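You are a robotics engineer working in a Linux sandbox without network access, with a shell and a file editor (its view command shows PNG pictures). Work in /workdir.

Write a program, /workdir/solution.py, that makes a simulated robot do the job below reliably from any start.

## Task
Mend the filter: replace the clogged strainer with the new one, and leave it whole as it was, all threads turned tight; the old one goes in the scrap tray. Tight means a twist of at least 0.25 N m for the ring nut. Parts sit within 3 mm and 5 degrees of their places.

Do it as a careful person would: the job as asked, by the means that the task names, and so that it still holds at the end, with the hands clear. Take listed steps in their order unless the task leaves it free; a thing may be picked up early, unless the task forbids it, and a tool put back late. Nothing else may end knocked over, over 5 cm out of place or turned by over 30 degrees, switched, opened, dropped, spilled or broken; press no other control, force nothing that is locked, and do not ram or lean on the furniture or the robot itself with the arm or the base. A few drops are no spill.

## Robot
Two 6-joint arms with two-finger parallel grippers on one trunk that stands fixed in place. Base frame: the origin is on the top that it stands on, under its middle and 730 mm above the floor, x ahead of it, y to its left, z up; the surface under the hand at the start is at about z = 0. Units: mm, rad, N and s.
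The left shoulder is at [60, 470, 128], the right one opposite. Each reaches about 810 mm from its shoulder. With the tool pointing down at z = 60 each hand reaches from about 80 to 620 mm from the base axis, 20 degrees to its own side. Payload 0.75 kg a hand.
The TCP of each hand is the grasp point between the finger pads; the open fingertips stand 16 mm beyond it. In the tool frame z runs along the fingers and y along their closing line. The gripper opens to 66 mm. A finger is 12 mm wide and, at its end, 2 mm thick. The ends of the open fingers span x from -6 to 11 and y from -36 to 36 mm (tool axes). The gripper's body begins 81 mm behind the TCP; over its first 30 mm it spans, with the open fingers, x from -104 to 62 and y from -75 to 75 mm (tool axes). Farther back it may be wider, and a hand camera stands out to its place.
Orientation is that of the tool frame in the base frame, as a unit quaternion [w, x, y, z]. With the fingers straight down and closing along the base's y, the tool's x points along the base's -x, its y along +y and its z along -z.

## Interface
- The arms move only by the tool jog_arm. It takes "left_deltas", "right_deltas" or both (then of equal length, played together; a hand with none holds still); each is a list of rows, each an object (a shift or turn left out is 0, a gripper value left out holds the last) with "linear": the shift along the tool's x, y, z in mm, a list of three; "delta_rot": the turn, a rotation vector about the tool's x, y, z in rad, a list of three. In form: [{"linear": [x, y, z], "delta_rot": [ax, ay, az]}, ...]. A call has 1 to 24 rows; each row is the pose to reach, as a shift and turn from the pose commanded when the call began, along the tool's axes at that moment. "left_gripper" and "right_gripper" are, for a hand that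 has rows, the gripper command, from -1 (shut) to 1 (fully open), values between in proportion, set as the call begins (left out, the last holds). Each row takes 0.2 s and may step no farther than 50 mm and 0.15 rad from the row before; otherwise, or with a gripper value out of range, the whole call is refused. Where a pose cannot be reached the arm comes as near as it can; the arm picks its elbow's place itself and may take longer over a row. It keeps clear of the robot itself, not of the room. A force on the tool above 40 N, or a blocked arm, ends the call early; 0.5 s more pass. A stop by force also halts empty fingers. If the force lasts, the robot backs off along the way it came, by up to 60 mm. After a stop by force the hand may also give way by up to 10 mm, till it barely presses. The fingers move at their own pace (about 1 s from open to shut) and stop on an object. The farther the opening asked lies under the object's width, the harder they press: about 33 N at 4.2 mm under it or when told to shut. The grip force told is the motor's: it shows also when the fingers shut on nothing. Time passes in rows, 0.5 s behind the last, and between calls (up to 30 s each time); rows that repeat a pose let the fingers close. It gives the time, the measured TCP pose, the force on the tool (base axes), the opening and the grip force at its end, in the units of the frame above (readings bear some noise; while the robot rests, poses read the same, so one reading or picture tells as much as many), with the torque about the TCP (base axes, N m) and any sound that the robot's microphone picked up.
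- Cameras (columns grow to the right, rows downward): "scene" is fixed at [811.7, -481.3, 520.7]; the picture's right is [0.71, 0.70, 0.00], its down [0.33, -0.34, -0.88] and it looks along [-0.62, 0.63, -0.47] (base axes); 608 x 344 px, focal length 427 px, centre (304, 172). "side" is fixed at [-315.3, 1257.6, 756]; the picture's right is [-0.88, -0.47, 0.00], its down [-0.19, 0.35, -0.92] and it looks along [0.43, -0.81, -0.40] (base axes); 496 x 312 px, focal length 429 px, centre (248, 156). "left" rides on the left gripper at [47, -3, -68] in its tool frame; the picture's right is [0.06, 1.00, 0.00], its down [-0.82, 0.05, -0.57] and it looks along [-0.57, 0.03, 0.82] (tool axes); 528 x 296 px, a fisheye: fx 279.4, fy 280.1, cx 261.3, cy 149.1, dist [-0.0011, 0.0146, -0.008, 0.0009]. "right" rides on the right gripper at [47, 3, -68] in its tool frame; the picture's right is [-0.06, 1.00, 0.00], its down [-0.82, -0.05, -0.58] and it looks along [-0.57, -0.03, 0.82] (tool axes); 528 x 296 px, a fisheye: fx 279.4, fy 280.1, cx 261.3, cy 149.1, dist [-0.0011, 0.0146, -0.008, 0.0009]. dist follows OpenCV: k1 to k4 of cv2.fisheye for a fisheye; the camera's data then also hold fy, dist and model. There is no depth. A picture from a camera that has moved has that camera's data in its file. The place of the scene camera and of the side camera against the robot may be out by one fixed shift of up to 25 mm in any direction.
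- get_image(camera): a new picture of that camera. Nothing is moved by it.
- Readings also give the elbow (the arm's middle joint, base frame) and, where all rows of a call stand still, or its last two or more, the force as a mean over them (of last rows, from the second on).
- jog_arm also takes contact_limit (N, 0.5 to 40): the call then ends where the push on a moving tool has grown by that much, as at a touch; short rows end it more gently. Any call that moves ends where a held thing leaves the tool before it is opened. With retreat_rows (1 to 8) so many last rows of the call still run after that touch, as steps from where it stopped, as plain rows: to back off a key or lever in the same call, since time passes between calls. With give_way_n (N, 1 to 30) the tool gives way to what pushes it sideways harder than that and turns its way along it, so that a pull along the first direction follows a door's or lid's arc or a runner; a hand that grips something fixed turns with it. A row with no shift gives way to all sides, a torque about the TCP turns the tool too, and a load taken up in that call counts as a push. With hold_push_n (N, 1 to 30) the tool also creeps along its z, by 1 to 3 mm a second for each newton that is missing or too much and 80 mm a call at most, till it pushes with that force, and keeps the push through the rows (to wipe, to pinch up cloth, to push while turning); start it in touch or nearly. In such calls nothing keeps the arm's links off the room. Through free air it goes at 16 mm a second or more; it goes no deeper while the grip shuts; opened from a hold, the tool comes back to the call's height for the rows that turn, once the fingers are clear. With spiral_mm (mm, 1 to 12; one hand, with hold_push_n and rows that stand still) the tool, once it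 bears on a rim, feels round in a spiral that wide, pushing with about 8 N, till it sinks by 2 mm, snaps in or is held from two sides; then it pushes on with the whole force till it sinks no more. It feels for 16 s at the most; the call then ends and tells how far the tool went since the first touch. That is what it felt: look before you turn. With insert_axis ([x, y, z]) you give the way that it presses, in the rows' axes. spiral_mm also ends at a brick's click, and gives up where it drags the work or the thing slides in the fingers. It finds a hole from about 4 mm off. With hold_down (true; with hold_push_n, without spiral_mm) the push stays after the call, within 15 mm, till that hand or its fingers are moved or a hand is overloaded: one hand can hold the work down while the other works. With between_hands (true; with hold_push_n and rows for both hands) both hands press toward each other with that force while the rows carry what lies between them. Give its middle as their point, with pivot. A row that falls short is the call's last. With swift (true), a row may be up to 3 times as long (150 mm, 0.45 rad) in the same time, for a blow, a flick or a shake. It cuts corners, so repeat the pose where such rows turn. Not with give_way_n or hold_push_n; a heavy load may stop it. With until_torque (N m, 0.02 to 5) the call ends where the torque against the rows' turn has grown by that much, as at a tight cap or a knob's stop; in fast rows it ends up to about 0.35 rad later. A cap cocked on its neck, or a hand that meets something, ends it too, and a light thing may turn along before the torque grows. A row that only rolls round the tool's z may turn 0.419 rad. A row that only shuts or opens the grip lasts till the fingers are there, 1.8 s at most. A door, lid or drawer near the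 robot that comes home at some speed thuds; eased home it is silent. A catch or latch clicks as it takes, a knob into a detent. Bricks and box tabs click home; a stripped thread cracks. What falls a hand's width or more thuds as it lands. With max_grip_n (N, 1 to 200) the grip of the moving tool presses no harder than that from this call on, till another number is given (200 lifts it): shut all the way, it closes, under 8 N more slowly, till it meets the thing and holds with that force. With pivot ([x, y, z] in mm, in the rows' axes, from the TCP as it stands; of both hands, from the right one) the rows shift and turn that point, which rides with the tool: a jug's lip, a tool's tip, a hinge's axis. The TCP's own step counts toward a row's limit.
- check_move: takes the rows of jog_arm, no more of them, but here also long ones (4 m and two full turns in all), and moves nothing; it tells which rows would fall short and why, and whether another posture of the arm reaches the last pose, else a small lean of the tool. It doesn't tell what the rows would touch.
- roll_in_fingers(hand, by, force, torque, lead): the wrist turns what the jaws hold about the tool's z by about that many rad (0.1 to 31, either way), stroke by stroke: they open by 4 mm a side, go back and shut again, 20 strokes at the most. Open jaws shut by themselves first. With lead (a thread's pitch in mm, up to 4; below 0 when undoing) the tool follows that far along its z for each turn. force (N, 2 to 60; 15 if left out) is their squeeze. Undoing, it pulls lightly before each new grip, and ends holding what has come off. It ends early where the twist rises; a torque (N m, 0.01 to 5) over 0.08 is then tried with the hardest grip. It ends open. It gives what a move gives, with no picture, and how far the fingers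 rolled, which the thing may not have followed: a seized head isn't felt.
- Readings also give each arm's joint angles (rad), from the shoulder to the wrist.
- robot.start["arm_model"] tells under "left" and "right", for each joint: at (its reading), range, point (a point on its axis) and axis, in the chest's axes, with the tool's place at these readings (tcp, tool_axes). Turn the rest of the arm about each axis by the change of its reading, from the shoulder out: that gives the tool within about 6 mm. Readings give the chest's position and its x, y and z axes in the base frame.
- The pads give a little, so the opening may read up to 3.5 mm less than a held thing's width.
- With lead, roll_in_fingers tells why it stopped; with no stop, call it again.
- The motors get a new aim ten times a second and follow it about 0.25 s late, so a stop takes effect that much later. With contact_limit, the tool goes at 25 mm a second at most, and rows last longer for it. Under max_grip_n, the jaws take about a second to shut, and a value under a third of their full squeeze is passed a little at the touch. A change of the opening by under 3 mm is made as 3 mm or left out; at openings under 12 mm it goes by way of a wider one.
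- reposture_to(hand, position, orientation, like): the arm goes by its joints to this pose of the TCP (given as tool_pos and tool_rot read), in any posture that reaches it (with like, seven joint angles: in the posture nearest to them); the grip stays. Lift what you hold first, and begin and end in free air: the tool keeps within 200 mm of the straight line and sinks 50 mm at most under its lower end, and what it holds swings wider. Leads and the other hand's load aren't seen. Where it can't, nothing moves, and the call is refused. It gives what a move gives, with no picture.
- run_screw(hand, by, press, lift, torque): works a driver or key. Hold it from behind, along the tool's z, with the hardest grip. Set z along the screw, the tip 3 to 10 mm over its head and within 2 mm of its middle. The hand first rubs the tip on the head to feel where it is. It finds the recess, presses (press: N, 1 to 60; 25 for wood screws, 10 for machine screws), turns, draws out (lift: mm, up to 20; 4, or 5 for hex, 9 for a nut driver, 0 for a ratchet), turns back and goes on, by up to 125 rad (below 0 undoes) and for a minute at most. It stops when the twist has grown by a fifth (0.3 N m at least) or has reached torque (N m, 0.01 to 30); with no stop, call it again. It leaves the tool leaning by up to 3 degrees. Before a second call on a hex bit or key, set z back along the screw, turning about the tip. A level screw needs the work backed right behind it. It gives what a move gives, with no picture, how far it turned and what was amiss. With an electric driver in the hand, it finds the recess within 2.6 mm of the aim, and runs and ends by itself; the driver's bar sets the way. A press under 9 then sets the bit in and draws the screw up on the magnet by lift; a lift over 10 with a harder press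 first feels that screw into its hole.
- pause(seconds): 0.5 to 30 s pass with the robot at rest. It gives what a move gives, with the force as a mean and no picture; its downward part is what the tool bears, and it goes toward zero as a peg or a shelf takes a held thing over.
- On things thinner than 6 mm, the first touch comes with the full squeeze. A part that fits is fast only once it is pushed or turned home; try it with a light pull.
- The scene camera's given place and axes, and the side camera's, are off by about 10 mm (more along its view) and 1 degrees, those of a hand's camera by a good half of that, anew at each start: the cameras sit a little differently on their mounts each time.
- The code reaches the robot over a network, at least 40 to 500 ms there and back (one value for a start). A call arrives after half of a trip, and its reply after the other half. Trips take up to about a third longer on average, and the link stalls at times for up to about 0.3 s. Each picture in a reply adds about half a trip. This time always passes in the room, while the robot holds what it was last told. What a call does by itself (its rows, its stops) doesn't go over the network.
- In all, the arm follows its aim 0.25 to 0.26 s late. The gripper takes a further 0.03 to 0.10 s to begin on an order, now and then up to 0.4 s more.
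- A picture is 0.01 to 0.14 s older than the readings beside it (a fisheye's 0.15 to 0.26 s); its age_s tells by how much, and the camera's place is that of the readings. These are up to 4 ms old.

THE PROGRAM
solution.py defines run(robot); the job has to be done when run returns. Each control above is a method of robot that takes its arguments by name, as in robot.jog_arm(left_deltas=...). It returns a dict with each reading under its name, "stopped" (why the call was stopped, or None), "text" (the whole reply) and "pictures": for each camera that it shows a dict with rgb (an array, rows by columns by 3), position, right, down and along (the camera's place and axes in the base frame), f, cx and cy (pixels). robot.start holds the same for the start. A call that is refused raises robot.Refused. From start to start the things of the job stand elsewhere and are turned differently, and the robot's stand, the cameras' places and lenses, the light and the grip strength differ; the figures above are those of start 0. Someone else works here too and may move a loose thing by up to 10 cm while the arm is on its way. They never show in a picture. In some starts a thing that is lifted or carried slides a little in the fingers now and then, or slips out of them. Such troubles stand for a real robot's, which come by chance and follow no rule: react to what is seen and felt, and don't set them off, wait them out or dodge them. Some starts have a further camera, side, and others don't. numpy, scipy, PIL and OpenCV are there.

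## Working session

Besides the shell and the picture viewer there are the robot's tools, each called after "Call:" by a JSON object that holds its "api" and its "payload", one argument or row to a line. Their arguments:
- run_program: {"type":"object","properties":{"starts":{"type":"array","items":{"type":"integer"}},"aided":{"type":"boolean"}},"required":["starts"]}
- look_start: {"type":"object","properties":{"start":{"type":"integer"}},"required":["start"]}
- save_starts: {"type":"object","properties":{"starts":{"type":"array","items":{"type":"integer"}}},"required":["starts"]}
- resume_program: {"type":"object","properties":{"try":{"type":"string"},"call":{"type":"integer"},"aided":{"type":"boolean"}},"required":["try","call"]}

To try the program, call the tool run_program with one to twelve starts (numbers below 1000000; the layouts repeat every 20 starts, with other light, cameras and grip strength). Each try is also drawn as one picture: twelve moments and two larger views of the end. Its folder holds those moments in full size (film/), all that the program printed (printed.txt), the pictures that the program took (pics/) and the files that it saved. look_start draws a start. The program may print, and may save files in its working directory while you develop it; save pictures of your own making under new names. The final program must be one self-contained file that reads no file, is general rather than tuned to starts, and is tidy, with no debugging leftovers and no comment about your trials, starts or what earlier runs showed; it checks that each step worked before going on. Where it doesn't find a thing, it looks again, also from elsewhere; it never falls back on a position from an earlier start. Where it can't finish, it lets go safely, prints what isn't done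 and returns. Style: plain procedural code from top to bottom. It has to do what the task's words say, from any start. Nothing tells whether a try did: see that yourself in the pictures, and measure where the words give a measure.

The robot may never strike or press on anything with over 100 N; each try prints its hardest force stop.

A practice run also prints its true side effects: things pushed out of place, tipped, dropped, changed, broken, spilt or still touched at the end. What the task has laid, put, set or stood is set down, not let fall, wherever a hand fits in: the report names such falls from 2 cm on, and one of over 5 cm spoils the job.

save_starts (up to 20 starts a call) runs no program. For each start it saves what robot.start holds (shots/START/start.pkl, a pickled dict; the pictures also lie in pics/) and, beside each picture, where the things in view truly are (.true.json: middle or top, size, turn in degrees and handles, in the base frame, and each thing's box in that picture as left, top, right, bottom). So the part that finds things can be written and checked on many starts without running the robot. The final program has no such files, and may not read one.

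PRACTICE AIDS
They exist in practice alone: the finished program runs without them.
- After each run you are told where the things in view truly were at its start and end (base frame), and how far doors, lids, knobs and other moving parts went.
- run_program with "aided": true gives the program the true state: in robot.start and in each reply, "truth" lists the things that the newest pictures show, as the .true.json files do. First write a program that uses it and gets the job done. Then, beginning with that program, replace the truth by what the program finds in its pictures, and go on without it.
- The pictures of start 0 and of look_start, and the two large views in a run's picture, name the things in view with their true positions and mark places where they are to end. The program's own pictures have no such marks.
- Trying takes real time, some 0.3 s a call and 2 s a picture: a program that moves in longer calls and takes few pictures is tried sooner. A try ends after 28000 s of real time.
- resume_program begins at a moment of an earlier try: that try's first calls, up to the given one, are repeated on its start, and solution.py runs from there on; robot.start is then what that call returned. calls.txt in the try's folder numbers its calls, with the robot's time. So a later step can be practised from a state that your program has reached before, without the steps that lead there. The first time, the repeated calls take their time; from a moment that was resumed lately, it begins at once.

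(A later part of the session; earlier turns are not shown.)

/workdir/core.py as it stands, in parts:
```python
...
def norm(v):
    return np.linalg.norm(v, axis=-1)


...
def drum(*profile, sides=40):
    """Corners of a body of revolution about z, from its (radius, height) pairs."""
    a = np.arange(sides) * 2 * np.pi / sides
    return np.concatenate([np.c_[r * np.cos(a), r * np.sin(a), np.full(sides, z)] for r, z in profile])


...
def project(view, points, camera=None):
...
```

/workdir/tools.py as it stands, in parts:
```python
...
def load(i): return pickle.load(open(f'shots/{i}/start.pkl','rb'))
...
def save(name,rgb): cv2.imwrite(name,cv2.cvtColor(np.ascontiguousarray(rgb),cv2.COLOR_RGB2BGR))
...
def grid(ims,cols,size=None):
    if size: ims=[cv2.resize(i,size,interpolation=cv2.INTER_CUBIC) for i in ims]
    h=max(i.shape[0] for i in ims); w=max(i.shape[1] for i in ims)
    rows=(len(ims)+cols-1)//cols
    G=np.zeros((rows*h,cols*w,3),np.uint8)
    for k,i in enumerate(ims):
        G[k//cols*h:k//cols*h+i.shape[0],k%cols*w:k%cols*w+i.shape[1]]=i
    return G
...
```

```bash
cd /workdir && cat src/d_arm.py src/dev.py
```

```text
# ---------------------------------------------------------------- the arms

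SHOULDERS = {'left': np.array([60., 470., 128.]), 'right': np.array([60., -470., 128.])}
UPPER_ARM, FOREARM, HAND = 305.94, 300., 199.7
OPEN = 66.
STIFFNESS = np.array([43., 265., 227., 10.5, 37., 10.4])    # of the joints, N m / rad
FRICTION = np.array([.002, .007, .0045, .002, .002, .002])  # the least that a joint trails its command by

# The calibration of an arm: its joints' offsets, a nudge of its camera's mount, a nudge of its base.
JOINTS, MOUNT, BASE = slice(0, 6), slice(6, 12), slice(12, 18)
CALIBRATION_SPREAD = np.r_[.025, .015, .015, .06, .04, .06, [6.] * 3, [.009] * 3, 15, 15, 3, .007, .007, .03]
CALIBRATION_DRIFT = np.r_[[0.] * 12, [.2] * 3, [.0005] * 3]


def forward(name, q):
    waist = turn_z(q[0])
    fore = waist @ turn_y(q[1] + q[2])
    rot = fore @ turn_z(q[3]) @ turn_y(q[4]) @ turn_z(q[5])
    return SHOULDERS[name] + (waist @ turn_y(q[1]))[:, 2] * UPPER_ARM + fore[:, 2] * FOREARM + rot[:, 2] * HAND, rot


def backward(name, pose):
    """The joint angles for a tool pose; the elbow's is 0 where the arm is straight."""
    wrist = pose[0] - HAND * pose[1][:, 2] - SHOULDERS[name]
    span = min(norm(wrist), UPPER_ARM + FOREARM - 1e-3)
    waist, slope = np.arctan2(wrist[1], wrist[0]), np.arctan2(norm(wrist[:2]), wrist[2])
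    upper = np.arccos((UPPER_ARM ** 2 + span ** 2 - FOREARM ** 2) / (2 * UPPER_ARM * span))
    fore = np.arccos((FOREARM ** 2 + span ** 2 - UPPER_ARM ** 2) / (2 * FOREARM * span))
    hand = (turn_z(waist) @ turn_y(slope + fore)).T @ pose[1]
    return np.r_[waist, slope - upper, upper + fore, Rotation.from_matrix(hand).as_euler('ZYZ')]


def new_arm(robot, name):
    """The state of an arm.  sag is the part of a joint's lag behind its command that is not due to friction."""
    arm = dict(robot=robot, name=name, base=upright(0, 0, 0), calibration=np.zeros(18),
               covariance=np.diag(CALIBRATION_SPREAD ** 2), white=None, held={}, sag=np.zeros(6))
    read(arm, robot.start)
    arm['command'] = arm['q']
    return arm


def read(arm, reply):
    name = arm['name']
    rot = Rotation.from_quat(np.roll(reply[name + '_tool_rot'], -1)).as_matrix()
    arm.update(q=backward(name, (np.array(reply[name + '_tool_pos']), rot)), width=reply[name + '_width'],
               moment=np.array(reply[name + '_moment']))


def base_pose(arm, calibration):
    """The robot's base frame in the job frame."""
    return chain(nudged(upright(0, 0, 0), calibration[BASE]), arm['base'])


def tool_pose(arm, q=None, calibration=None):
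    """Where the tool truly is, in the job frame."""
    calibration = arm['calibration'] if calibration is None else calibration
    return chain(base_pose(arm, calibration), forward(arm['name'], (arm['q'] if q is None else q) + calibration[JOINTS]))


def mount_pose(arm, calibration):
    return nudged(MOUNTS[arm['name']], calibration[MOUNT])


def camera_pose(arm, calibration):
    return chain(tool_pose(arm, calibration=calibration), mount_pose(arm, calibration))


def joints_for(arm, pose):
    calibration = arm['calibration']
    return backward(arm['name'], chain(inverse(base_pose(arm, calibration)), pose)) - calibration[JOINTS]


def heading_to(arm, point):
    shoulder = chain(base_pose(arm, arm['calibration']), (SHOULDERS[arm['name']], LEVEL))[0]
    return np.arctan2(point[1] - shoulder[1], point[0] - shoulder[0])


def reachable(arm, pose, bend=.3):
    q = joints_for(arm, pose)
    return bend < q[2] < 2.6 and abs(q[3]) < 1.2 and .3 < q[4] < 2.12 and abs(q[5]) < 2.98


def jacobian(arm):
    here = tool_pose(arm)
    return np.stack([difference(tool_pose(arm, arm['q'] + d), here) for d in np.eye(6) * 1e-6], 1) / 1e-6


def send(arm, commands, opening=None, **options):
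    """Run rows that are given as joint commands."""
    name = arm['name']
    if opening is not None:
        options[name + '_gripper'] = float(np.clip(2 * opening / OPEN - 1, -1, 1))
    for first in range(0, len(commands), 24):
        origin, rows = inverse(forward(name, arm['command'])), commands[first:first + 24]
        steps = [chain(origin, forward(name, command)) for command in rows]
        options[name + '_deltas'] = [dict(linear=shift.tolist(), delta_rot=rotvec(rot).tolist()) for shift, rot in steps]
        reply = arm['robot'].jog_arm(**options)
        read(arm, reply)
        arm['command'] = arm['q'] + arm['sag'] if reply['stopped'] else rows[-1]
        if reply['stopped']:
            raise Trouble(f"the {name} hand was stopped: {reply['stopped']}")


def pin_command(arm):
    """Rows are relative to the last command, which is not told; this gives the arm one that is known."""
    position, rot = forward(arm['name'], arm['command'])
    read(arm, arm['robot'].reposture_to(hand=arm['name'], position=position.tolist(),
                                        orientation=np.roll(Rotation.from_matrix(rot).as_quat(), 1).tolist()))


def follow(arm, path, free=True, still=1, **options):
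    """Take the joints along a path.  A joint that turns round gets its command moved across its friction."""
    start, lag, ways = arm['q'], arm['command'] - arm['q'], np.zeros(6)
    anchor, commands = start.copy(), []
    for q in path:
        going = abs(q - anchor) > .0006
        ways[going], anchor[going] = np.sign(q - anchor)[going], q[going]
        least = arm['sag'] + ways * FRICTION
        lag = np.where(going & ((least - lag) * ways > 0), least, lag)
        commands.append(q + lag)
    send(arm, commands + commands[-1:] * still, **options)
    if free:
        gain = np.where((arm['q'] - start) * ways > .003, [1, 1, 1, .4, .4, .4], 0)
        arm['sag'] = arm['sag'] + gain * (arm['command'] - arm['q'] - ways * FRICTION - arm['sag'])


def straight_path(arm, goal, pace):
    """Joint angles on the straight line to a pose, a row each, slow at both ends."""
    here, start, end = tool_pose(arm), arm['q'], joints_for(arm, goal)
    turning = max(norm(rotvec(goal[1] @ here[1].T)), abs(end[5] - start[5]))
    rows = int(np.ceil(1.6 * max(norm(goal[0] - here[0]) / pace, turning / .12, .1)))
    shares = (1 - np.cos(np.pi * np.arange(1, rows + 1) / rows)) / 2
    return [joints_for(arm, (here[0] + s * (goal[0] - here[0]), tool_pose(arm, start + s * (end - start))[1]))
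            for s in shares]


def move(arm, goal, pace=25., **options):
    if not reachable(arm, goal, .2):
        raise Trouble(f"the {arm['name']} hand cannot reach {goal[0].round()}")
    follow(arm, straight_path(arm, goal, pace), still=2, **options)


def trim(arm, shift):
    """The joint changes for a small shift by waist, shoulder and elbow; the wrist's joints move in jumps."""
    return np.r_[np.linalg.solve(jacobian(arm)[:3, :3], shift), 0, 0, 0]


def settle(arm, position, within=.6, height_within=1.5):
    """Correct the last millimetres in free air."""
    stuck = np.zeros(6)
    for _ in range(10):
        miss = position - tool_pose(arm)[0]
        if norm(miss[:2]) < within and abs(miss[2]) < height_within:
            return
        change, before = trim(arm, miss), arm['q']
        change *= abs(change) > np.array([within / 1200, height_within / 900, within / 600, 1, 1, 1])
        follow(arm, [before + change + .3 * FRICTION * (stuck * change > 0) * stuck], still=0)
        stuck = np.sign(change) * ((arm['q'] - before) * change < .3 * change ** 2)


def set_fingers(arm, opening, **options):
    send(arm, [arm['q'] + arm['sag']] * 5, opening, **options)
    return arm['width']


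# ---------------------------------------------------------------- looking and calibrating

def update_calibration(arm, pose_of, match):
    """One step of a Kalman filter.  pose_of(calibration) predicts a pose; match(pose, covariance) finds it in
    a picture.  Returns the number and share of agreeing outline points."""
    calibration, covariance = arm['calibration'], arm['covariance']
    predicted = pose_of(calibration)
    slope = np.stack([difference(pose_of(calibration + d), predicted) for d in np.eye(18) * 1e-5], 1) / 1e-5
    spread = slope @ covariance @ slope.T + np.diag([.1] * 3 + [.001] * 3) ** 2
    pose, information, count, share = match(predicted, spread)
    if count >= 40 and share > .55:
        gain = covariance @ slope.T @ np.linalg.inv(spread)
        left = np.linalg.inv(np.linalg.inv(spread) + information)
        arm['calibration'] = calibration + gain @ difference(pose, predicted)
        arm['covariance'] = covariance - gain @ (spread - left) @ gain.T
        return True
    return False


def snap(arm):
    picture = arm['robot'].get_image(camera=arm['name'])['pictures'][arm['name']]
    return dict(picture, camera=camera_pose(arm, arm['calibration']))


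def calibrate_mount(arm, view):
    found = update_calibration(arm, lambda calibration: mount_pose(arm, calibration),
                               lambda pose, spread: match_fingers(view, arm['width'], pose, spread))
    view['camera'] = camera_pose(arm, arm['calibration'])
    return found


def hand_solids(arm, camera):
    """The fingers and what they hold, for a pose of the camera."""
    tool = chain(camera, inverse(mount_pose(arm, arm['calibration'])))
    held = {body: chain(tool, pose) for body, pose in arm['held'].items()}
    return finger_solids(tool, arm['width']) + scene_solids(held)


def look(arm, job, view=None):
    """Take a picture and correct the arm's calibration by it.  view['placed'] tells whether that worked."""
    view = view or snap(arm)
    world = scene_solids(job)
    white = board_colour(view, world + hand_solids(arm, view['camera']))
    arm['white'] = arm['white'] if white is None else white
    view['planes'] = cv2.GaussianBlur(colour_planes(view['rgb'], arm['white']), (0, 0), .7)
    arm['covariance'] = arm['covariance'] + np.diag(CALIBRATION_DRIFT ** 2)
    view['placed'] = update_calibration(
        arm, lambda calibration: camera_pose(arm, calibration),
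        lambda pose, spread: match_camera(view, world, lambda camera: hand_solids(arm, camera), spread))
    view['camera'] = camera_pose(arm, arm['calibration'])
    return view


# ---------------------------------------------------------------- DEV
import pickle, os, traceback
np.set_printoptions(suppress=True,linewidth=200,precision=1,floatmode='fixed')
DEV=dict(views=[],calls=[],truth=None,n=0,last=None)
class Spy:
    def __init__(s,r): s.r=r; s.start=r.start; s.Refused=r.Refused; DEV['truth']=r.start.get('truth')
    def __getattr__(s,k):
        def f(**kw):
            out=getattr(s.r,k)(**kw); DEV['n']+=1
            if out.get('truth'): DEV['truth']=out['truth']
            if 'clock' in out: DEV['last']=out
            DEV['calls'].append((k,{a:b for a,b in kw.items() if 'deltas' not in a},{a:b for a,b in out.items() if a not in('pictures','text')}))
            extra=[l for l in out['text'].split('\n') if l.strip() and not l.startswith(('left','right','clock','chest','taken'))]
            if extra or out.get('stopped'): print('   #%d'%DEV['n'],k,'>>',extra,out.get('stopped'))
            return out
        return f
def T(name):
    for o in DEV['truth'] or []:
        if o['name']==name and 'centre' in o: return o
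def tr(*names): return ' '.join('%s%s y%d t%d'%(n.split()[-1][:3],[int(v) for v in T(n)['centre']],T(n)['yaw'],T(n)['tilt']) for n in names if T(n))
_look=look
def look(arm,job,view=None):
    before=tool_pose(arm); v=_look(arm,job,view)
    DEV['views'].append(dict(view={k:x for k,x in v.items() if k!='planes'},arm=pickle.loads(pickle.dumps({k:x for k,x in arm.items() if k!='robot'})),job=dict(job),n=DEV['n'],truth=DEV['truth']))
    d=difference(tool_pose(arm),before)
    print('look',len(DEV['views'])-1,'#%d'%DEV['n'],arm['name'][0],v['placed'],'at',tool_pose(arm)[0],'corr',d[:3],np.degrees(d[3:]))
    return v
_follow=follow
DEV['moves']=[]
def follow(arm,path,*a,**k):
    q0=arm['q'].copy(); c0=arm['command'].copy(); _follow(arm,path,*a,**k)
    DEV['moves'].append(dict(name=arm['name'],q0=q0,c0=c0,q=arm['q'].copy(),c=arm['command'].copy(),path=np.array(path),n=DEV['n'],held=list(arm['held']),k=k,F=DEV['last'][arm['name']+'_wrist_force']))
def checkpoint(name,**state):
    st={k:({a:b for a,b in v.items() if a!='robot'} if isinstance(v,dict) else v) for k,v in state.items()}
    pickle.dump(st,open('ck_%s.pkl'%name,'wb')); print('checkpoint',name,'call',DEV['n'])
def restore(robot,path):
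    st=pickle.load(open(path,'rb'))
    for v in st.values():
        if isinstance(v,dict) and 'calibration' in v: v['robot']=robot
    return st
def dev_run(robot,body):
    try: body(Spy(robot))
    except Exception: traceback.print_exc(); print(traceback.format_exc())
    pickle.dump(dict(views=DEV['views'],calls=DEV['calls'],moves=DEV['moves']),open('log.pkl','wb'))
def rep(arm,t,*names): print(t,'#%d'%DEV['n'],'lag',(arm['command']-arm['q']-arm['sag'])*1000,'at',tool_pose(arm)[0],'w',arm['width'],'Fz',DEV['last'][arm['name']+'_wrist_force'][2],tr(*names),flush=True)
```

```bash
cd /workdir && cat x3.py x4.py x5.py x6.py x7.py show.py tools.py; cat runs/011_start0/printed.txt | head -60; ls runs runs/011_start0
```

```text
def body(robot):
    F=np.array(T('ring nut')['centre'])*[1,1,0]
    arms={n:new_arm(robot,n) for n in('left','right')}
    job=dict(board=upright(0,0,0),head=upright(0,0,0),leaflet=upright(0,0,0),tray=upright(40,-215,12),nut=upright(0,0,57),bowl=upright(0,0,67),new=upright(*(np.array(T('strainer')['centre'])-F-[0,0,28])))
    for a in arms.values(): a['base']=upright(*-F)
    arm,other=(arms['left'],arms['right']) if F[1]>0 else (arms['right'],arms['left'])
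    p=np.array([250,400*np.sign(SHOULDERS[other['name']][1]),260])-F; move(other,(p,hand_rot(heading_to(other,p))))
    hd=heading_to(arm,np.zeros(3)); u=turn_z(hd)[:,0]
    def go(r,z,lean=0,roll=0,fine=False,**k):
        g=(u*r+z*UP,hand_rot(hd,np.radians(lean))@turn_z(np.radians(roll))); n=DEV['n']; move(arm,g,**k); d0=difference(tool_pose(arm),g)
        if fine: settle(arm,g[0])
        d=difference(tool_pose(arm),g)
        print('go',r,z,'calls',DEV['n']-n,'first',d0[:3]@turn_z(hd),'miss',d[:3]@turn_z(hd),np.degrees(d[3:]),'sag',arm['sag']*1000,flush=True)
    go(-110,240); v=snap(arm); print(calibrate_mount(arm,v),arm['calibration'][MOUNT][:3]); look(arm,job,v)
    go(-80,170,0,-60,opening=36); v=snap(arm); print(calibrate_mount(arm,v),arm['calibration'][MOUNT][:3]); look(arm,job,v)
    go(-40,120,0,0,opening=66,fine=True); v=snap(arm); look(arm,job,v)
    go(0,115,0,fine=True); look(arm,job)
    go(0,100,0,120,fine=True); look(arm,job)
    go(0,82,0,120,fine=True); look(arm,job)
    checkpoint('nut',arm=arm,other=other,job=job,F=F)
    print('grip',set_fingers(arm,0),tool_pose(arm)[0],DEV['last'][arm['name']+'_grip_force']); look(arm,job)
    robot.get_image(camera='scene')
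    for k in range(14):
        q=arm['command']-np.eye(6)[5]*(.03 if k<6 else .3); send(arm,[q,q])
        print(k,'q5 %.3f lag'%arm['q'][5],(arm['command']-arm['q'])*1000,'M',arm['moment']*100,'at',tool_pose(arm)[0],'w',arm['width'],tr('ring nut','filter head','filter bowl'))
    look(arm,job)
def run(robot): dev_run(robot,body)
def body(robot):
    S=restore(robot,'/workdir/runs/007_start0/ck_nut.pkl'); arm,other,job,F=S['arm'],S['other'],S['job'],S['F']
    robot.get_image(camera='scene')
    def rep(t): print(t,'#%d'%DEV['n'],'q5 %.3f lag'%arm['q'][5],(arm['command']-arm['q'])*1000,'M',arm['moment'][2]*100,'at',tool_pose(arm)[0],'w',arm['width'],tr('ring nut','filter head','filter bowl'),flush=True)
    def roll(to,rate=.3):
        a=arm['command']; n=int(np.ceil(abs(to-a[5])/rate)); send(arm,[np.r_[a[:5],a[5]+(to-a[5])*k/n] for k in range(1,n+1)])
    z=82
    for s in range(5):
        roll(2.6,.4); set_fingers(arm,0); rep('grip')
        for to in (1.3,0,-1.3,-2.6): roll(to); rep('turn')
        z=tool_pose(arm)[0][2]
        set_fingers(arm,66); rep('open'); settle(arm,z*UP,1.,2.); rep('settled')
    roll(0,.4); look(arm,job)
    checkpoint('loose',arm=arm,other=other,job=job,F=F)
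def run(robot): dev_run(robot,body)
def body(robot):
    S=restore(robot,'/workdir/runs/008_start0/ck_loose.pkl'); arm,other,job,F=S['arm'],S['other'],S['job'],S['F']
    robot.get_image(camera='scene'); N=('ring nut','filter bowl','filter head','swirl cap')
    job['nut']=upright(0,0,63.7)
    hd=heading_to(arm,np.zeros(3)); u=turn_z(hd)[:,0]; R=hand_rot(hd,np.radians(10))
    move(arm,(110*UP,hand_rot(hd))); move(arm,(110*UP,R)); settle(arm,110*UP); look(arm,job)
    set_fingers(arm,0); rep(arm,'grip',*N); look(arm,job)
    for z in list(range(114,140,4))+list(range(150,221,12)):
        move(arm,(z*UP,R)); rep(arm,'up%d'%z,*N)
        if z in(138,174,210):
            job.pop('bowl',0); job.pop('nut',0); job['old']=upright(0,0,73); look(arm,job); robot.get_image(camera='scene')
    checkpoint('lifted',arm=arm,other=other,job=job,F=F)
def run(robot): dev_run(robot,body)
def body(robot):
    S=restore(robot,'/workdir/runs/009_start0/ck_lifted.pkl'); arm,other,job,F=S['arm'],S['other'],S['job'],S['F']
    robot.get_image(camera='scene'); N=('ring nut','filter bowl')
    def P(x,y,z,lean=10,roll=0,back=0):
        p=np.array([x,y,z],float); hd=heading_to(arm,p); return p-back*turn_z(hd)[:,0],hand_rot(hd,np.radians(lean))@turn_z(np.radians(roll))
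    move(arm,P(60,150,200)); move(arm,P(60,150,80)); rep(arm,'over',*N)
    for z in range(76,44,-4):
        follow(arm,[joints_for(arm,P(60,150,z))],free=False,still=0); rep(arm,'down%d'%z,*N)
    set_fingers(arm,66); rep(arm,'open',*N); move(arm,P(60,150,130)); job['bowl']=upright(60,150,12); job['nut']=upright(60,150,12); look(arm,job)
    move(arm,P(60,150,170,back=50)); look(arm,job)
    N=('swirl cap','clogged strainer','filter head'); job['cap']=upright(0,0,120)
    move(arm,P(0,0,190,back=80)); look(arm,job)
    move(arm,P(0,0,170,back=30)); look(arm,job)
    move(arm,P(0,0,170)); move(arm,P(0,0,151)); settle(arm,151*UP); look(arm,job)
    checkpoint('cap',arm=arm,other=other,job=job,F=F)
    set_fingers(arm,0); rep(arm,'grip',*N); look(arm,job)
    for z in range(154,175,3):
        follow(arm,[joints_for(arm,P(0,0,z))],free=False,still=0); rep(arm,'up%d'%z,*N)
    job.pop('cap'); move(arm,P(0,0,185)); look(arm,job)
    move(arm,P(-100,60,185)); look(arm,job); move(arm,P(-100,60,60)); rep(arm,'over',*N)
    for z in range(52,36,-3):
        follow(arm,[joints_for(arm,P(-100,60,z))],free=False,still=0); rep(arm,'down%d'%z,*N)
    set_fingers(arm,40); rep(arm,'open',*N); job['cap']=upright(-100,60,12); move(arm,P(-100,60,80),opening=66); look(arm,job)
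    move(arm,P(-100,60,70,30,back=50)); look(arm,job)
    move(arm,P(0,0,170,back=90)); look(arm,job)
    move(arm,P(0,0,160,back=20)); look(arm,job)
    checkpoint('old',arm=arm,other=other,job=job,F=F)
def run(robot): dev_run(robot,body)
def body(robot):
    S=restore(robot,'/workdir/runs/010_start0/ck_old.pkl'); L,R,job,F=S['arm'],S['other'],S['job'],S['F']
    robot.get_image(camera='scene')
    def P(x,y,z,lean=10,roll=0,back=0):
        p=np.array([x,y,z],float); hd=heading_to(arm,p); return p-back*turn_z(hd)[:,0],hand_rot(hd,np.radians(lean))@turn_z(np.radians(roll))
    arm=L; move(arm,P(-125,300,240)); pin_command(arm)
    arm=R; pin_command(arm); N=('clogged strainer','filter head')
    move(arm,P(0,0,240,15,back=130)); v=snap(arm); print(calibrate_mount(arm,v)); look(arm,job,v)
    move(arm,P(0,0,180,15,-50,back=70),opening=36); v=snap(arm); print(calibrate_mount(arm,v)); look(arm,job,v)
    move(arm,P(0,0,160,15,back=10),opening=66); look(arm,job)
    move(arm,P(0,0,124,15)); settle(arm,124*UP); look(arm,job)
    set_fingers(arm,0); rep(arm,'grip',*N); look(arm,job)
    for z in range(127,150,3):
        follow(arm,[joints_for(arm,P(0,0,z,15))],free=False,still=0); rep(arm,'up%d'%z,*N)
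    job.pop('old'); move(arm,P(0,0,175,15)); look(arm,job)
    move(arm,P(40,-215,160,15)); look(arm,job); move(arm,P(40,-215,85,15)); rep(arm,'over',*N)
    for z in range(78,62,-3):
        follow(arm,[joints_for(arm,P(40,-215,z,15))],free=False,still=0); rep(arm,'down%d'%z,*N)
    send(arm,[arm['q']+arm['sag']]); set_fingers(arm,50); rep(arm,'open',*N); job['old']=upright(40,-215,16); move(arm,P(40,-215,150,15),opening=66); look(arm,job)
    move(arm,P(0,0,150,30,back=90)); look(arm,job)
    move(arm,P(0,0,115,25,back=30)); look(arm,job)
    move(arm,P(0,0,115,15,80,back=0)); look(arm,job)
    move(arm,P(0,0,110,45,0,back=60)); look(arm,job)
    move(arm,P(0,0,160,45,0,back=90))
    move(arm,P(-125,-400,240))
    checkpoint('new',arm=L,other=R,job=job,F=F)
def run(robot): dev_run(robot,body)
import sys,pickle,numpy as np,cv2
from core import *
import tools
def overlay(e,z=1.0,bodies=None,extra=None):
    v=e['view']; arm=e['arm']; im=cv2.resize((255*(v['rgb']/255.)**.8).astype(np.uint8),None,fx=z,fy=z,interpolation=cv2.INTER_CUBIC)
    job=dict(e['job'],**(extra or {}))
    S=scene_solids(job)+hand_solids(arm,v['camera'])
    for s in S:
        if s['stuff'] in('table','paper','finger') or (bodies is not None and s['body'] not in bodies): continue
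        front=s['faces'][:,:3]@v['camera'][0]+s['faces'][:,3]>0
        for a,b,_,_ in s['edges'][front[s['edges'][:,2]]!=front[s['edges'][:,3]]]:
            A,B=s['corners'][a],s['corners'][b]; n=max(1,int(norm(A-B)/2)); P=A+(B-A)*((np.arange(n)+.5)/n)[:,None]
            _,d=first_hit(v['camera'][0],unit(P-v['camera'][0]),S); P=P[d>norm(P-v['camera'][0])-1]
            for u in project(v,P):
                u=np.round(u*z+(z-1)/2).astype(int)
                if 0<=u[0]<im.shape[1] and 0<=u[1]<im.shape[0]: im[u[1],u[0]]=(0,255,0)
    return im
if __name__=='__main__':
    L=pickle.load(open(f'runs/{sys.argv[1]}/log.pkl','rb'))['views']; ks=eval(sys.argv[2]); z=float(sys.argv[3]) if len(sys.argv)>3 else 1.2
    bodies=eval(sys.argv[4]) if len(sys.argv)>4 else None
    tools.save('v/a.png',tools.grid([tools.label(overlay(L[k],z,bodies),k) for k in ks],int(1920/528/z)))
import pickle, json, numpy as np, cv2
def load(i): return pickle.load(open(f'shots/{i}/start.pkl','rb'))
def truth(i):
    out={}
    import glob
    for f in glob.glob(f'shots/{i}/pics/*.true.json'):
        for o in json.load(open(f))['things']:
            if 'centre' in o: out[o['name']]=o
    return out
def save(name,rgb): cv2.imwrite(name,cv2.cvtColor(np.ascontiguousarray(rgb),cv2.COLOR_RGB2BGR))
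def read(name): return cv2.cvtColor(cv2.imread(name),cv2.COLOR_BGR2RGB)
def grid(ims,cols,size=None):
    if size: ims=[cv2.resize(i,size,interpolation=cv2.INTER_CUBIC) for i in ims]
    h=max(i.shape[0] for i in ims); w=max(i.shape[1] for i in ims)
    rows=(len(ims)+cols-1)//cols
    G=np.zeros((rows*h,cols*w,3),np.uint8)
    for k,i in enumerate(ims):
        G[k//cols*h:k//cols*h+i.shape[0],k%cols*w:k%cols*w+i.shape[1]]=i
    return G
def project(pic,P,pose=None):
    """world points -> pixels. pose=(position,Rcam) overrides the given one"""
    if pose is None: pose=(pic['position'],np.stack([pic['right'],pic['down'],pic['along']],1))
    c=(np.asarray(P,float)-pose[0])@pose[1]
    if pic.get('model')=='fisheye':
        r=np.hypot(c[...,0],c[...,1])+1e-9; t=np.arctan2(r,c[...,2]); k=pic['dist']; t2=t*t
        s=t*(1+t2*(k[0]+t2*(k[1]+t2*(k[2]+t2*k[3]))))/r
        return np.stack([pic['f']*s*c[...,0]+pic['cx'],pic['fy']*s*c[...,1]+pic['cy']],-1)
    return np.stack([pic['f']*c[...,0]/c[...,2]+pic['cx'],pic['f']*c[...,1]/c[...,2]+pic['cy']],-1)
def rays(pic,uv):
    uv=np.asarray(uv,float)
    x=(uv[...,0]-pic['cx'])/pic['f']; y=(uv[...,1]-pic['cy'])/pic.get('fy',pic['f'])
    if pic.get('model')=='fisheye':
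        td=np.hypot(x,y)+1e-12; t=td.copy(); k=pic['dist']
        for _ in range(8):
            t2=t*t; t=td/(1+t2*(k[0]+t2*(k[1]+t2*(k[2]+t2*k[3]))))
        return np.stack([np.sin(t)*x/td,np.sin(t)*y/td,np.cos(t)],-1)
    d=np.stack([x,y,np.ones_like(x)],-1); return d/np.linalg.norm(d,axis=-1,keepdims=True)
def circ(c,r,z,n=60):
    a=np.linspace(0,2*np.pi,n); return np.stack([c[0]+r*np.cos(a),c[1]+r*np.sin(a),np.full(n,z)],1)
def rect(c,sx,sy,z,n=20):
    k=np.array([[-1,-1],[1,-1],[1,1],[-1,1],[-1,-1]])*[sx/2,sy/2]+c[:2]
    P=np.concatenate([np.linspace(k[i],k[i+1],n) for i in range(4)])
    return np.c_[P,np.full(len(P),z)]
def draw(im,uv,col=(0,255,0),s=1):
    cv2.polylines(im,[np.round((np.clip(uv,-5000,5000)*s+(s-1)/2)*16).astype(np.int32)],False,col,1,cv2.LINE_AA,4)
def label(im,t): cv2.putText(im,str(t),(4,16),0,0.55,(255,0,255),2); return im
True
look 0 #6 r True at [ -69.7 -107.4  226.0] corr [ 1.2 -0.3 -2.4] [-2.0 -1.9 -0.0]
True
look 1 #8 r True at [-38.4 -57.3 180.3] corr [ 0.2 -0.0  0.0] [-0.1  0.2  0.0]
look 2 #10 r True at [ -5.3  -8.3 158.6] corr [0.5 0.4 0.4] [-0.0  0.0  0.0]
look 3 #12 r True at [ -0.1  -0.0 124.3] corr [ 0.3  0.1 -0.2] [-0.0  0.0 -0.0]
grip #13 lag [-0.1 -0.7  0.9  0.4 -0.3 -2.9] at [ -0.0   0.1 124.3] w 28.6 Fz 1.5 str[376, 20, 101] y-90 t0 hea[375, 20, 49] y-90 t0
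look 4 #14 r True at [  0.2   0.1 124.1] corr [ 0.2  0.0 -0.1] [-0.0  0.0 -0.0]
up127 #15 lag [ -0.2  -7.4 -12.9   1.2  10.5  -2.8] at [ -0.0  -0.1 124.3] w 28.6 Fz -4.5 str[375, 19, 101] y-90 t0 hea[375, 20, 49] y-90 t0
up130 #16 lag [ -1.0  -8.5 -14.9   4.2  10.4  -5.2] at [ -0.3  -0.3 128.7] w 28.6 Fz -5.6 str[375, 19, 105] y-89 t0 hea[375, 20, 49] y-90 t0
up133 #17 lag [-2.2 -8.8 -5.7  5.2  1.2 -4.9] at [  0.1  -0.0 135.6] w 28.6 Fz -4.6 str[375, 20, 112] y-89 t0 hea[375, 20, 49] y-90 t0
up136 #18 lag [-2.1 -7.5 -6.9  5.3  3.4 -4.1] at [  0.2   0.1 136.4] w 28.6 Fz -5.2 str[376, 20, 113] y-89 t0 hea[375, 20, 49] y-90 t0
up139 #19 lag [-2.7  5.4 -3.3  5.6 -0.8  1.4] at [ -0.3   0.1 139.2] w 28.6 Fz -4.7 str[375, 20, 115] y-89 t0 hea[375, 20, 49] y-90 t0
up142 #20 lag [-3.1 -9.1 -3.0 -1.4 -0.2  1.6] at [ -1.4   0.8 141.2] w 28.6 Fz -0.2 str[374, 20, 117] y-89 t0 hea[375, 20, 49] y-90 t0
up145 #21 lag [-3.3 -8.9  0.4 -1.7 -2.5 -4.1] at [ -0.1   0.1 146.6] w 28.6 Fz -5.3 str[375, 20, 123] y-90 t0 hea[375, 20, 49] y-90 t0
up148 #22 lag [-2.7 -9.7 -6.5 -3.8  1.8 -7.0] at [ -0.3  -0.3 146.8] w 28.6 Fz -5.0 str[375, 19, 123] y-90 t0 hea[375, 20, 49] y-90 t0
look 5 #24 r True at [  0.2   0.3 175.1] corr [-0.3  0.3 -0.0] [0.0 0.0 0.0]
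look 6 #26 r True at [  42.2 -211.8  158.6] corr [ 1.6  0.1 -0.2] [-0.0 -0.1  0.1]
over #27 lag [-2.0  7.0  4.5  0.2 -2.9 -0.3] at [  41.2 -215.7   89.1] w 28.6 Fz 3.9 str[416, -196, 67] y-109 t1 hea[375, 20, 49] y-90 t0
down78 #28 lag [ 3.1 10.1  4.3  2.2 -3.4 -1.0] at [  40.7 -215.9   79.3] w 28.6 Fz 3.5 str[416, -197, 56] y-109 t0 hea[375, 20, 49] y-90 t0
down75 #29 lag [ 3.1  8.7  3.2  8.4  0.9 -4.9] at [  40.8 -215.6   74.2] w 28.6 Fz 4.8 str[416, -197, 51] y-108 t0 hea[375, 20, 49] y-90 t0
down72 #30 lag [ 3.4  6.7  8.4  4.4 -8.1 -6.1] at [  39.7 -214.6   72.1] w 28.6 Fz 4.7 str[415, -195, 49] y-109 t0 hea[375, 20, 49] y-90 t0
down69 #31 lag [ 3.2  8.6  2.4 -1.6 -0.8 -5.2] at [  39.6 -215.3   68.2] w 28.6 Fz 2.7 str[415, -196, 45] y-108 t0 hea[375, 20, 49] y-90 t0
down66 #32 lag [ 1.8 10.5 -7.0  3.9  0.4  1.3] at [  39.9 -215.3   66.2] w 28.6 Fz 3.0 str[415, -196, 44] y-108 t0 hea[375, 20, 49] y-90 t0
down63 #33 lag [-2.0 17.6  5.1  7.3 -0.9 -6.3] at [  41.0 -214.9   66.4] w 28.6 Fz 9.3 str[416, -196, 44] y-108 t0 hea[375, 20, 49] y-90 t0
open #35 lag [-0.8 -0.9  1.9  2.2 -3.5 -2.2] at [  41.0 -215.0   66.5] w 49.7 Fz -0.3 str[416, -196, 44] y-108 t0 hea[375, 20, 49] y-90 t0
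look 7 #37 r True at [  39.0 -215.7  145.4] corr [-0.2 -0.1 -0.1] [ 0.0  0.0 -0.0]
look 8 #39 r True at [-48.8 -77.8 153.7] corr [-0.2 -0.6  0.1] [0.1 0.0 0.0]
look 9 #41 r True at [-15.9 -25.1 114.3] corr [-0.0  0.2  0.1] [-0.0 -0.0 -0.0]
look 10 #43 r True at [ -0.1  -0.0 114.9] corr [ 0.2 -0.1 -0.1] [-0.1 -0.0 -0.1]
Traceback (most recent call last):
  File "solution.py", line 608, in dev_run
    try: body(Spy(robot))
         ~~~~^^^^^^^^^^^^
  File "solution.py", line 634, in body
    move(arm,P(0,0,110,45,0,back=60)); look(arm,job)
    ~~~~^^^^^^^^^^^^^^^^^^^^^^^^^^^^^
  File "solution.py", line 487, in move
    raise Trouble(f"the {arm['name']} hand cannot reach {goal[0].round()}")
<run_path>.Trouble: the right hand cannot reach [-32.0 -51.0 110.0]
Traceback (most recent call last):
  File "solution.py", line 608, in dev_run
    try: body(Spy(robot))
         ~~~~^^^^^^^^^^^^
  File "solution.py", line 634, in body
    move(arm,P(0,0,110,45,0,back=60)); look(arm,job)
    ~~~~^^^^^^^^^^^^^^^^^^^^^^^^^^^^^
  File "solution.py", line 487, in move
    raise Trouble(f"the {arm['name']} hand cannot reach {goal[0].round()}")
<run_path>.Trouble: the right hand cannot reach [-32.0 -51.0 110.0]

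runs:
002_start0
003_start0
003_start4
004_start1
005_start0
006_start0
007_start0
008_start0
009_start0
010_start0
011_start0

runs/011_start0:
calls.txt
film
film.png
log.pkl
pics
printed.txt
solution.py
```

```bash
cd /workdir && python3 show.py 011_start0 "[7,8,9,10]" 1.5 "[]" && echo ok
```

```text
ok
```

View /workdir/v/a.png

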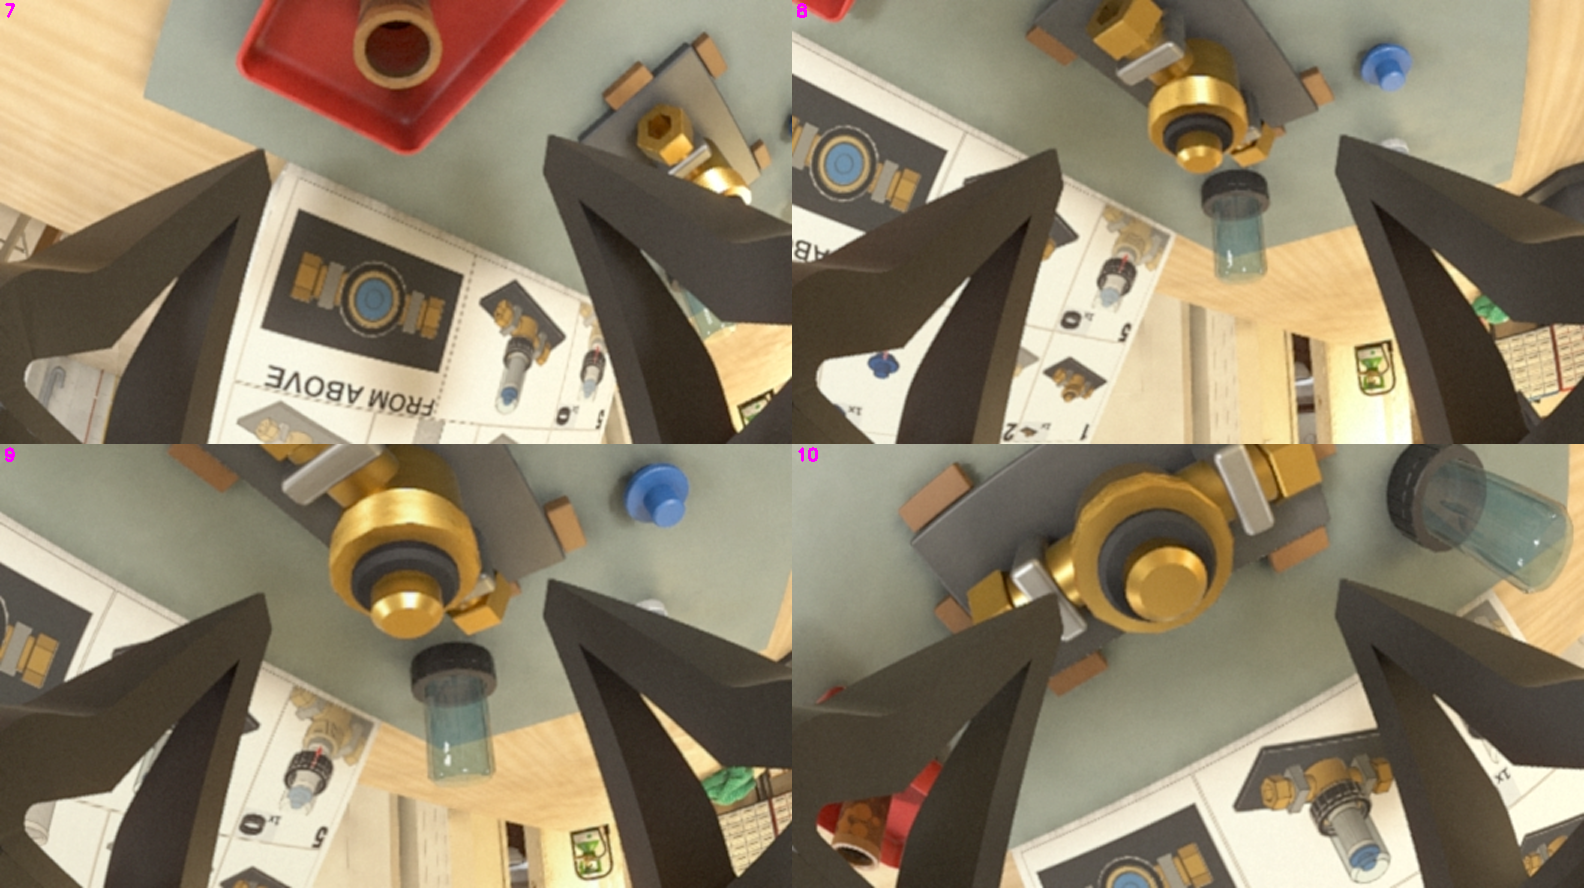

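```bash
cd /workdir && cat > meas.py <<'EOF'
import sys,pickle,numpy as np,cv2
from core import *
import tools
def V(run,k): return pickle.load(open(f'runs/{run}/log.pkl','rb'))['views'][k]
def crop(e,centre,circles,size=70,out=630,g=.8):
    v=e['view']; c=project(v,np.array(centre,float)); s=size*v['f']/norm(np.array(centre)-v['camera'][0])/2
    z=out/(2*s); M=np.array([[z,0,out/2-z*c[0]],[0,z,out/2-z*c[1]]])
    im=cv2.warpAffine((255*(v['rgb']/255.)**g).astype(np.uint8),M,(out,out),flags=cv2.INTER_CUBIC)
    cols=[(0,255,0),(255,0,0),(0,255,255),(255,0,255),(255,255,255),(0,0,255)]
    for i,(r,h) in enumerate(circles):
        P=drum((r,h),sides=60)+[centre[0],centre[1],0]
        for u in project(v,P)@M[:,:2].T+M[:,2]: cv2.circle(im,tuple(np.round(u).astype(int)),1,cols[i%6],-1)
    return im
EOF
python3 - <<'EOF'
from meas import *
C=[(25,52),(25,67),(15.5,67),(15.5,73),(11,82),(8,85)]
tools.save('v/a.png',tools.grid([crop(V('011_start0',k),(0,0,68),c,80) for c in ([],C) for k in (8,9,10)],3))
EOF
```

```text
(no output)
```

View /workdir/v/a.png

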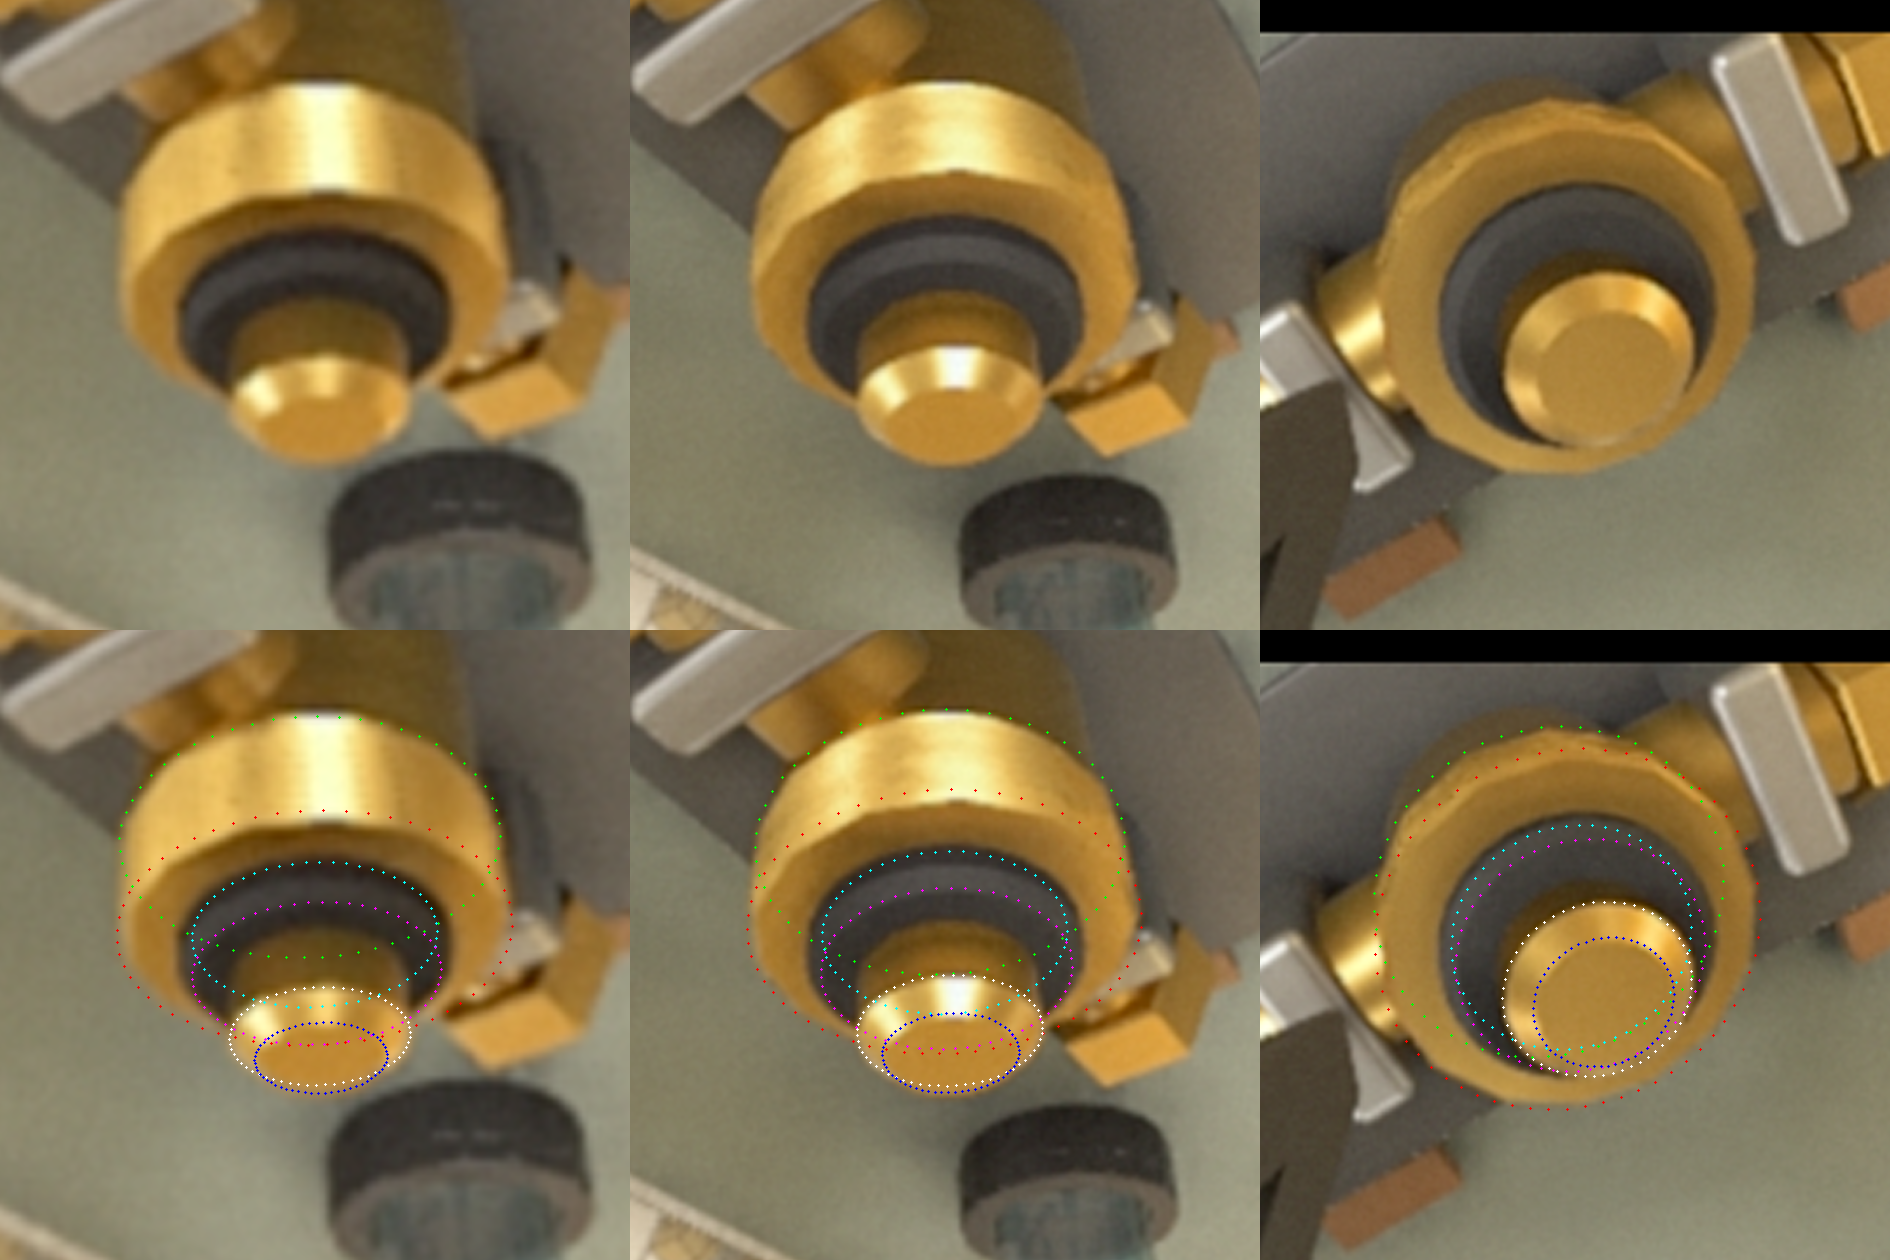

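```bash
cd /workdir && python3 - <<'EOF'
from meas import *
import pickle
for run in ('009_start0','010_start0','011_start0'):
    L=pickle.load(open(f'runs/{run}/log.pkl','rb'))['views']
    print(run,len(L),[list(e['job']) for e in L][-1])
S=[(15,73),(15,128),(11.5,128),(15,123),(15,78)]
C=[(16,128),(16,132),(8,132),(8,144)]
ims=[crop(V('010_start0',k),(0,0,108),c,90) for k,c in ((2,C+S),(3,C+S),(9,S),(10,S))]
ims=[crop(V('010_start0',k),(0,0,108),c,90) for k,c in ((2,[]),(3,[]),(10,[]),(2,C+S),(3,C+S),(10,S))]
tools.save('v/a.png',tools.grid(ims,3))
EOF
python3 show.py 010_start0 "range(12)" 0.9 "[]"; cp v/a.png v/b.png; python3 - <<'EOF'
import sys; sys.path.insert(0,'/workdir')
import os; os.chdir('/workdir')
from meas import *
S=[(15,73),(15,128),(11.5,128),(15,123),(15,78)]
C=[(16,128),(16,132),(8,132),(8,144)]
ims=[crop(V('010_start0',k),(0,0,108),c,90) for k,c in ((2,[]),(3,[]),(10,[]),(2,C+S),(3,C+S),(10,S))]
tools.save('v/a.png',tools.grid(ims,3))
EOF
```

```text
009_start0 5 ['board', 'head', 'leaflet', 'tray', 'new', 'old']
010_start0 12 ['board', 'head', 'leaflet', 'tray', 'new', 'old', 'bowl', 'nut', 'cap']
011_start0 11 ['board', 'head', 'leaflet', 'tray', 'new', 'bowl', 'nut', 'cap', 'old']
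```

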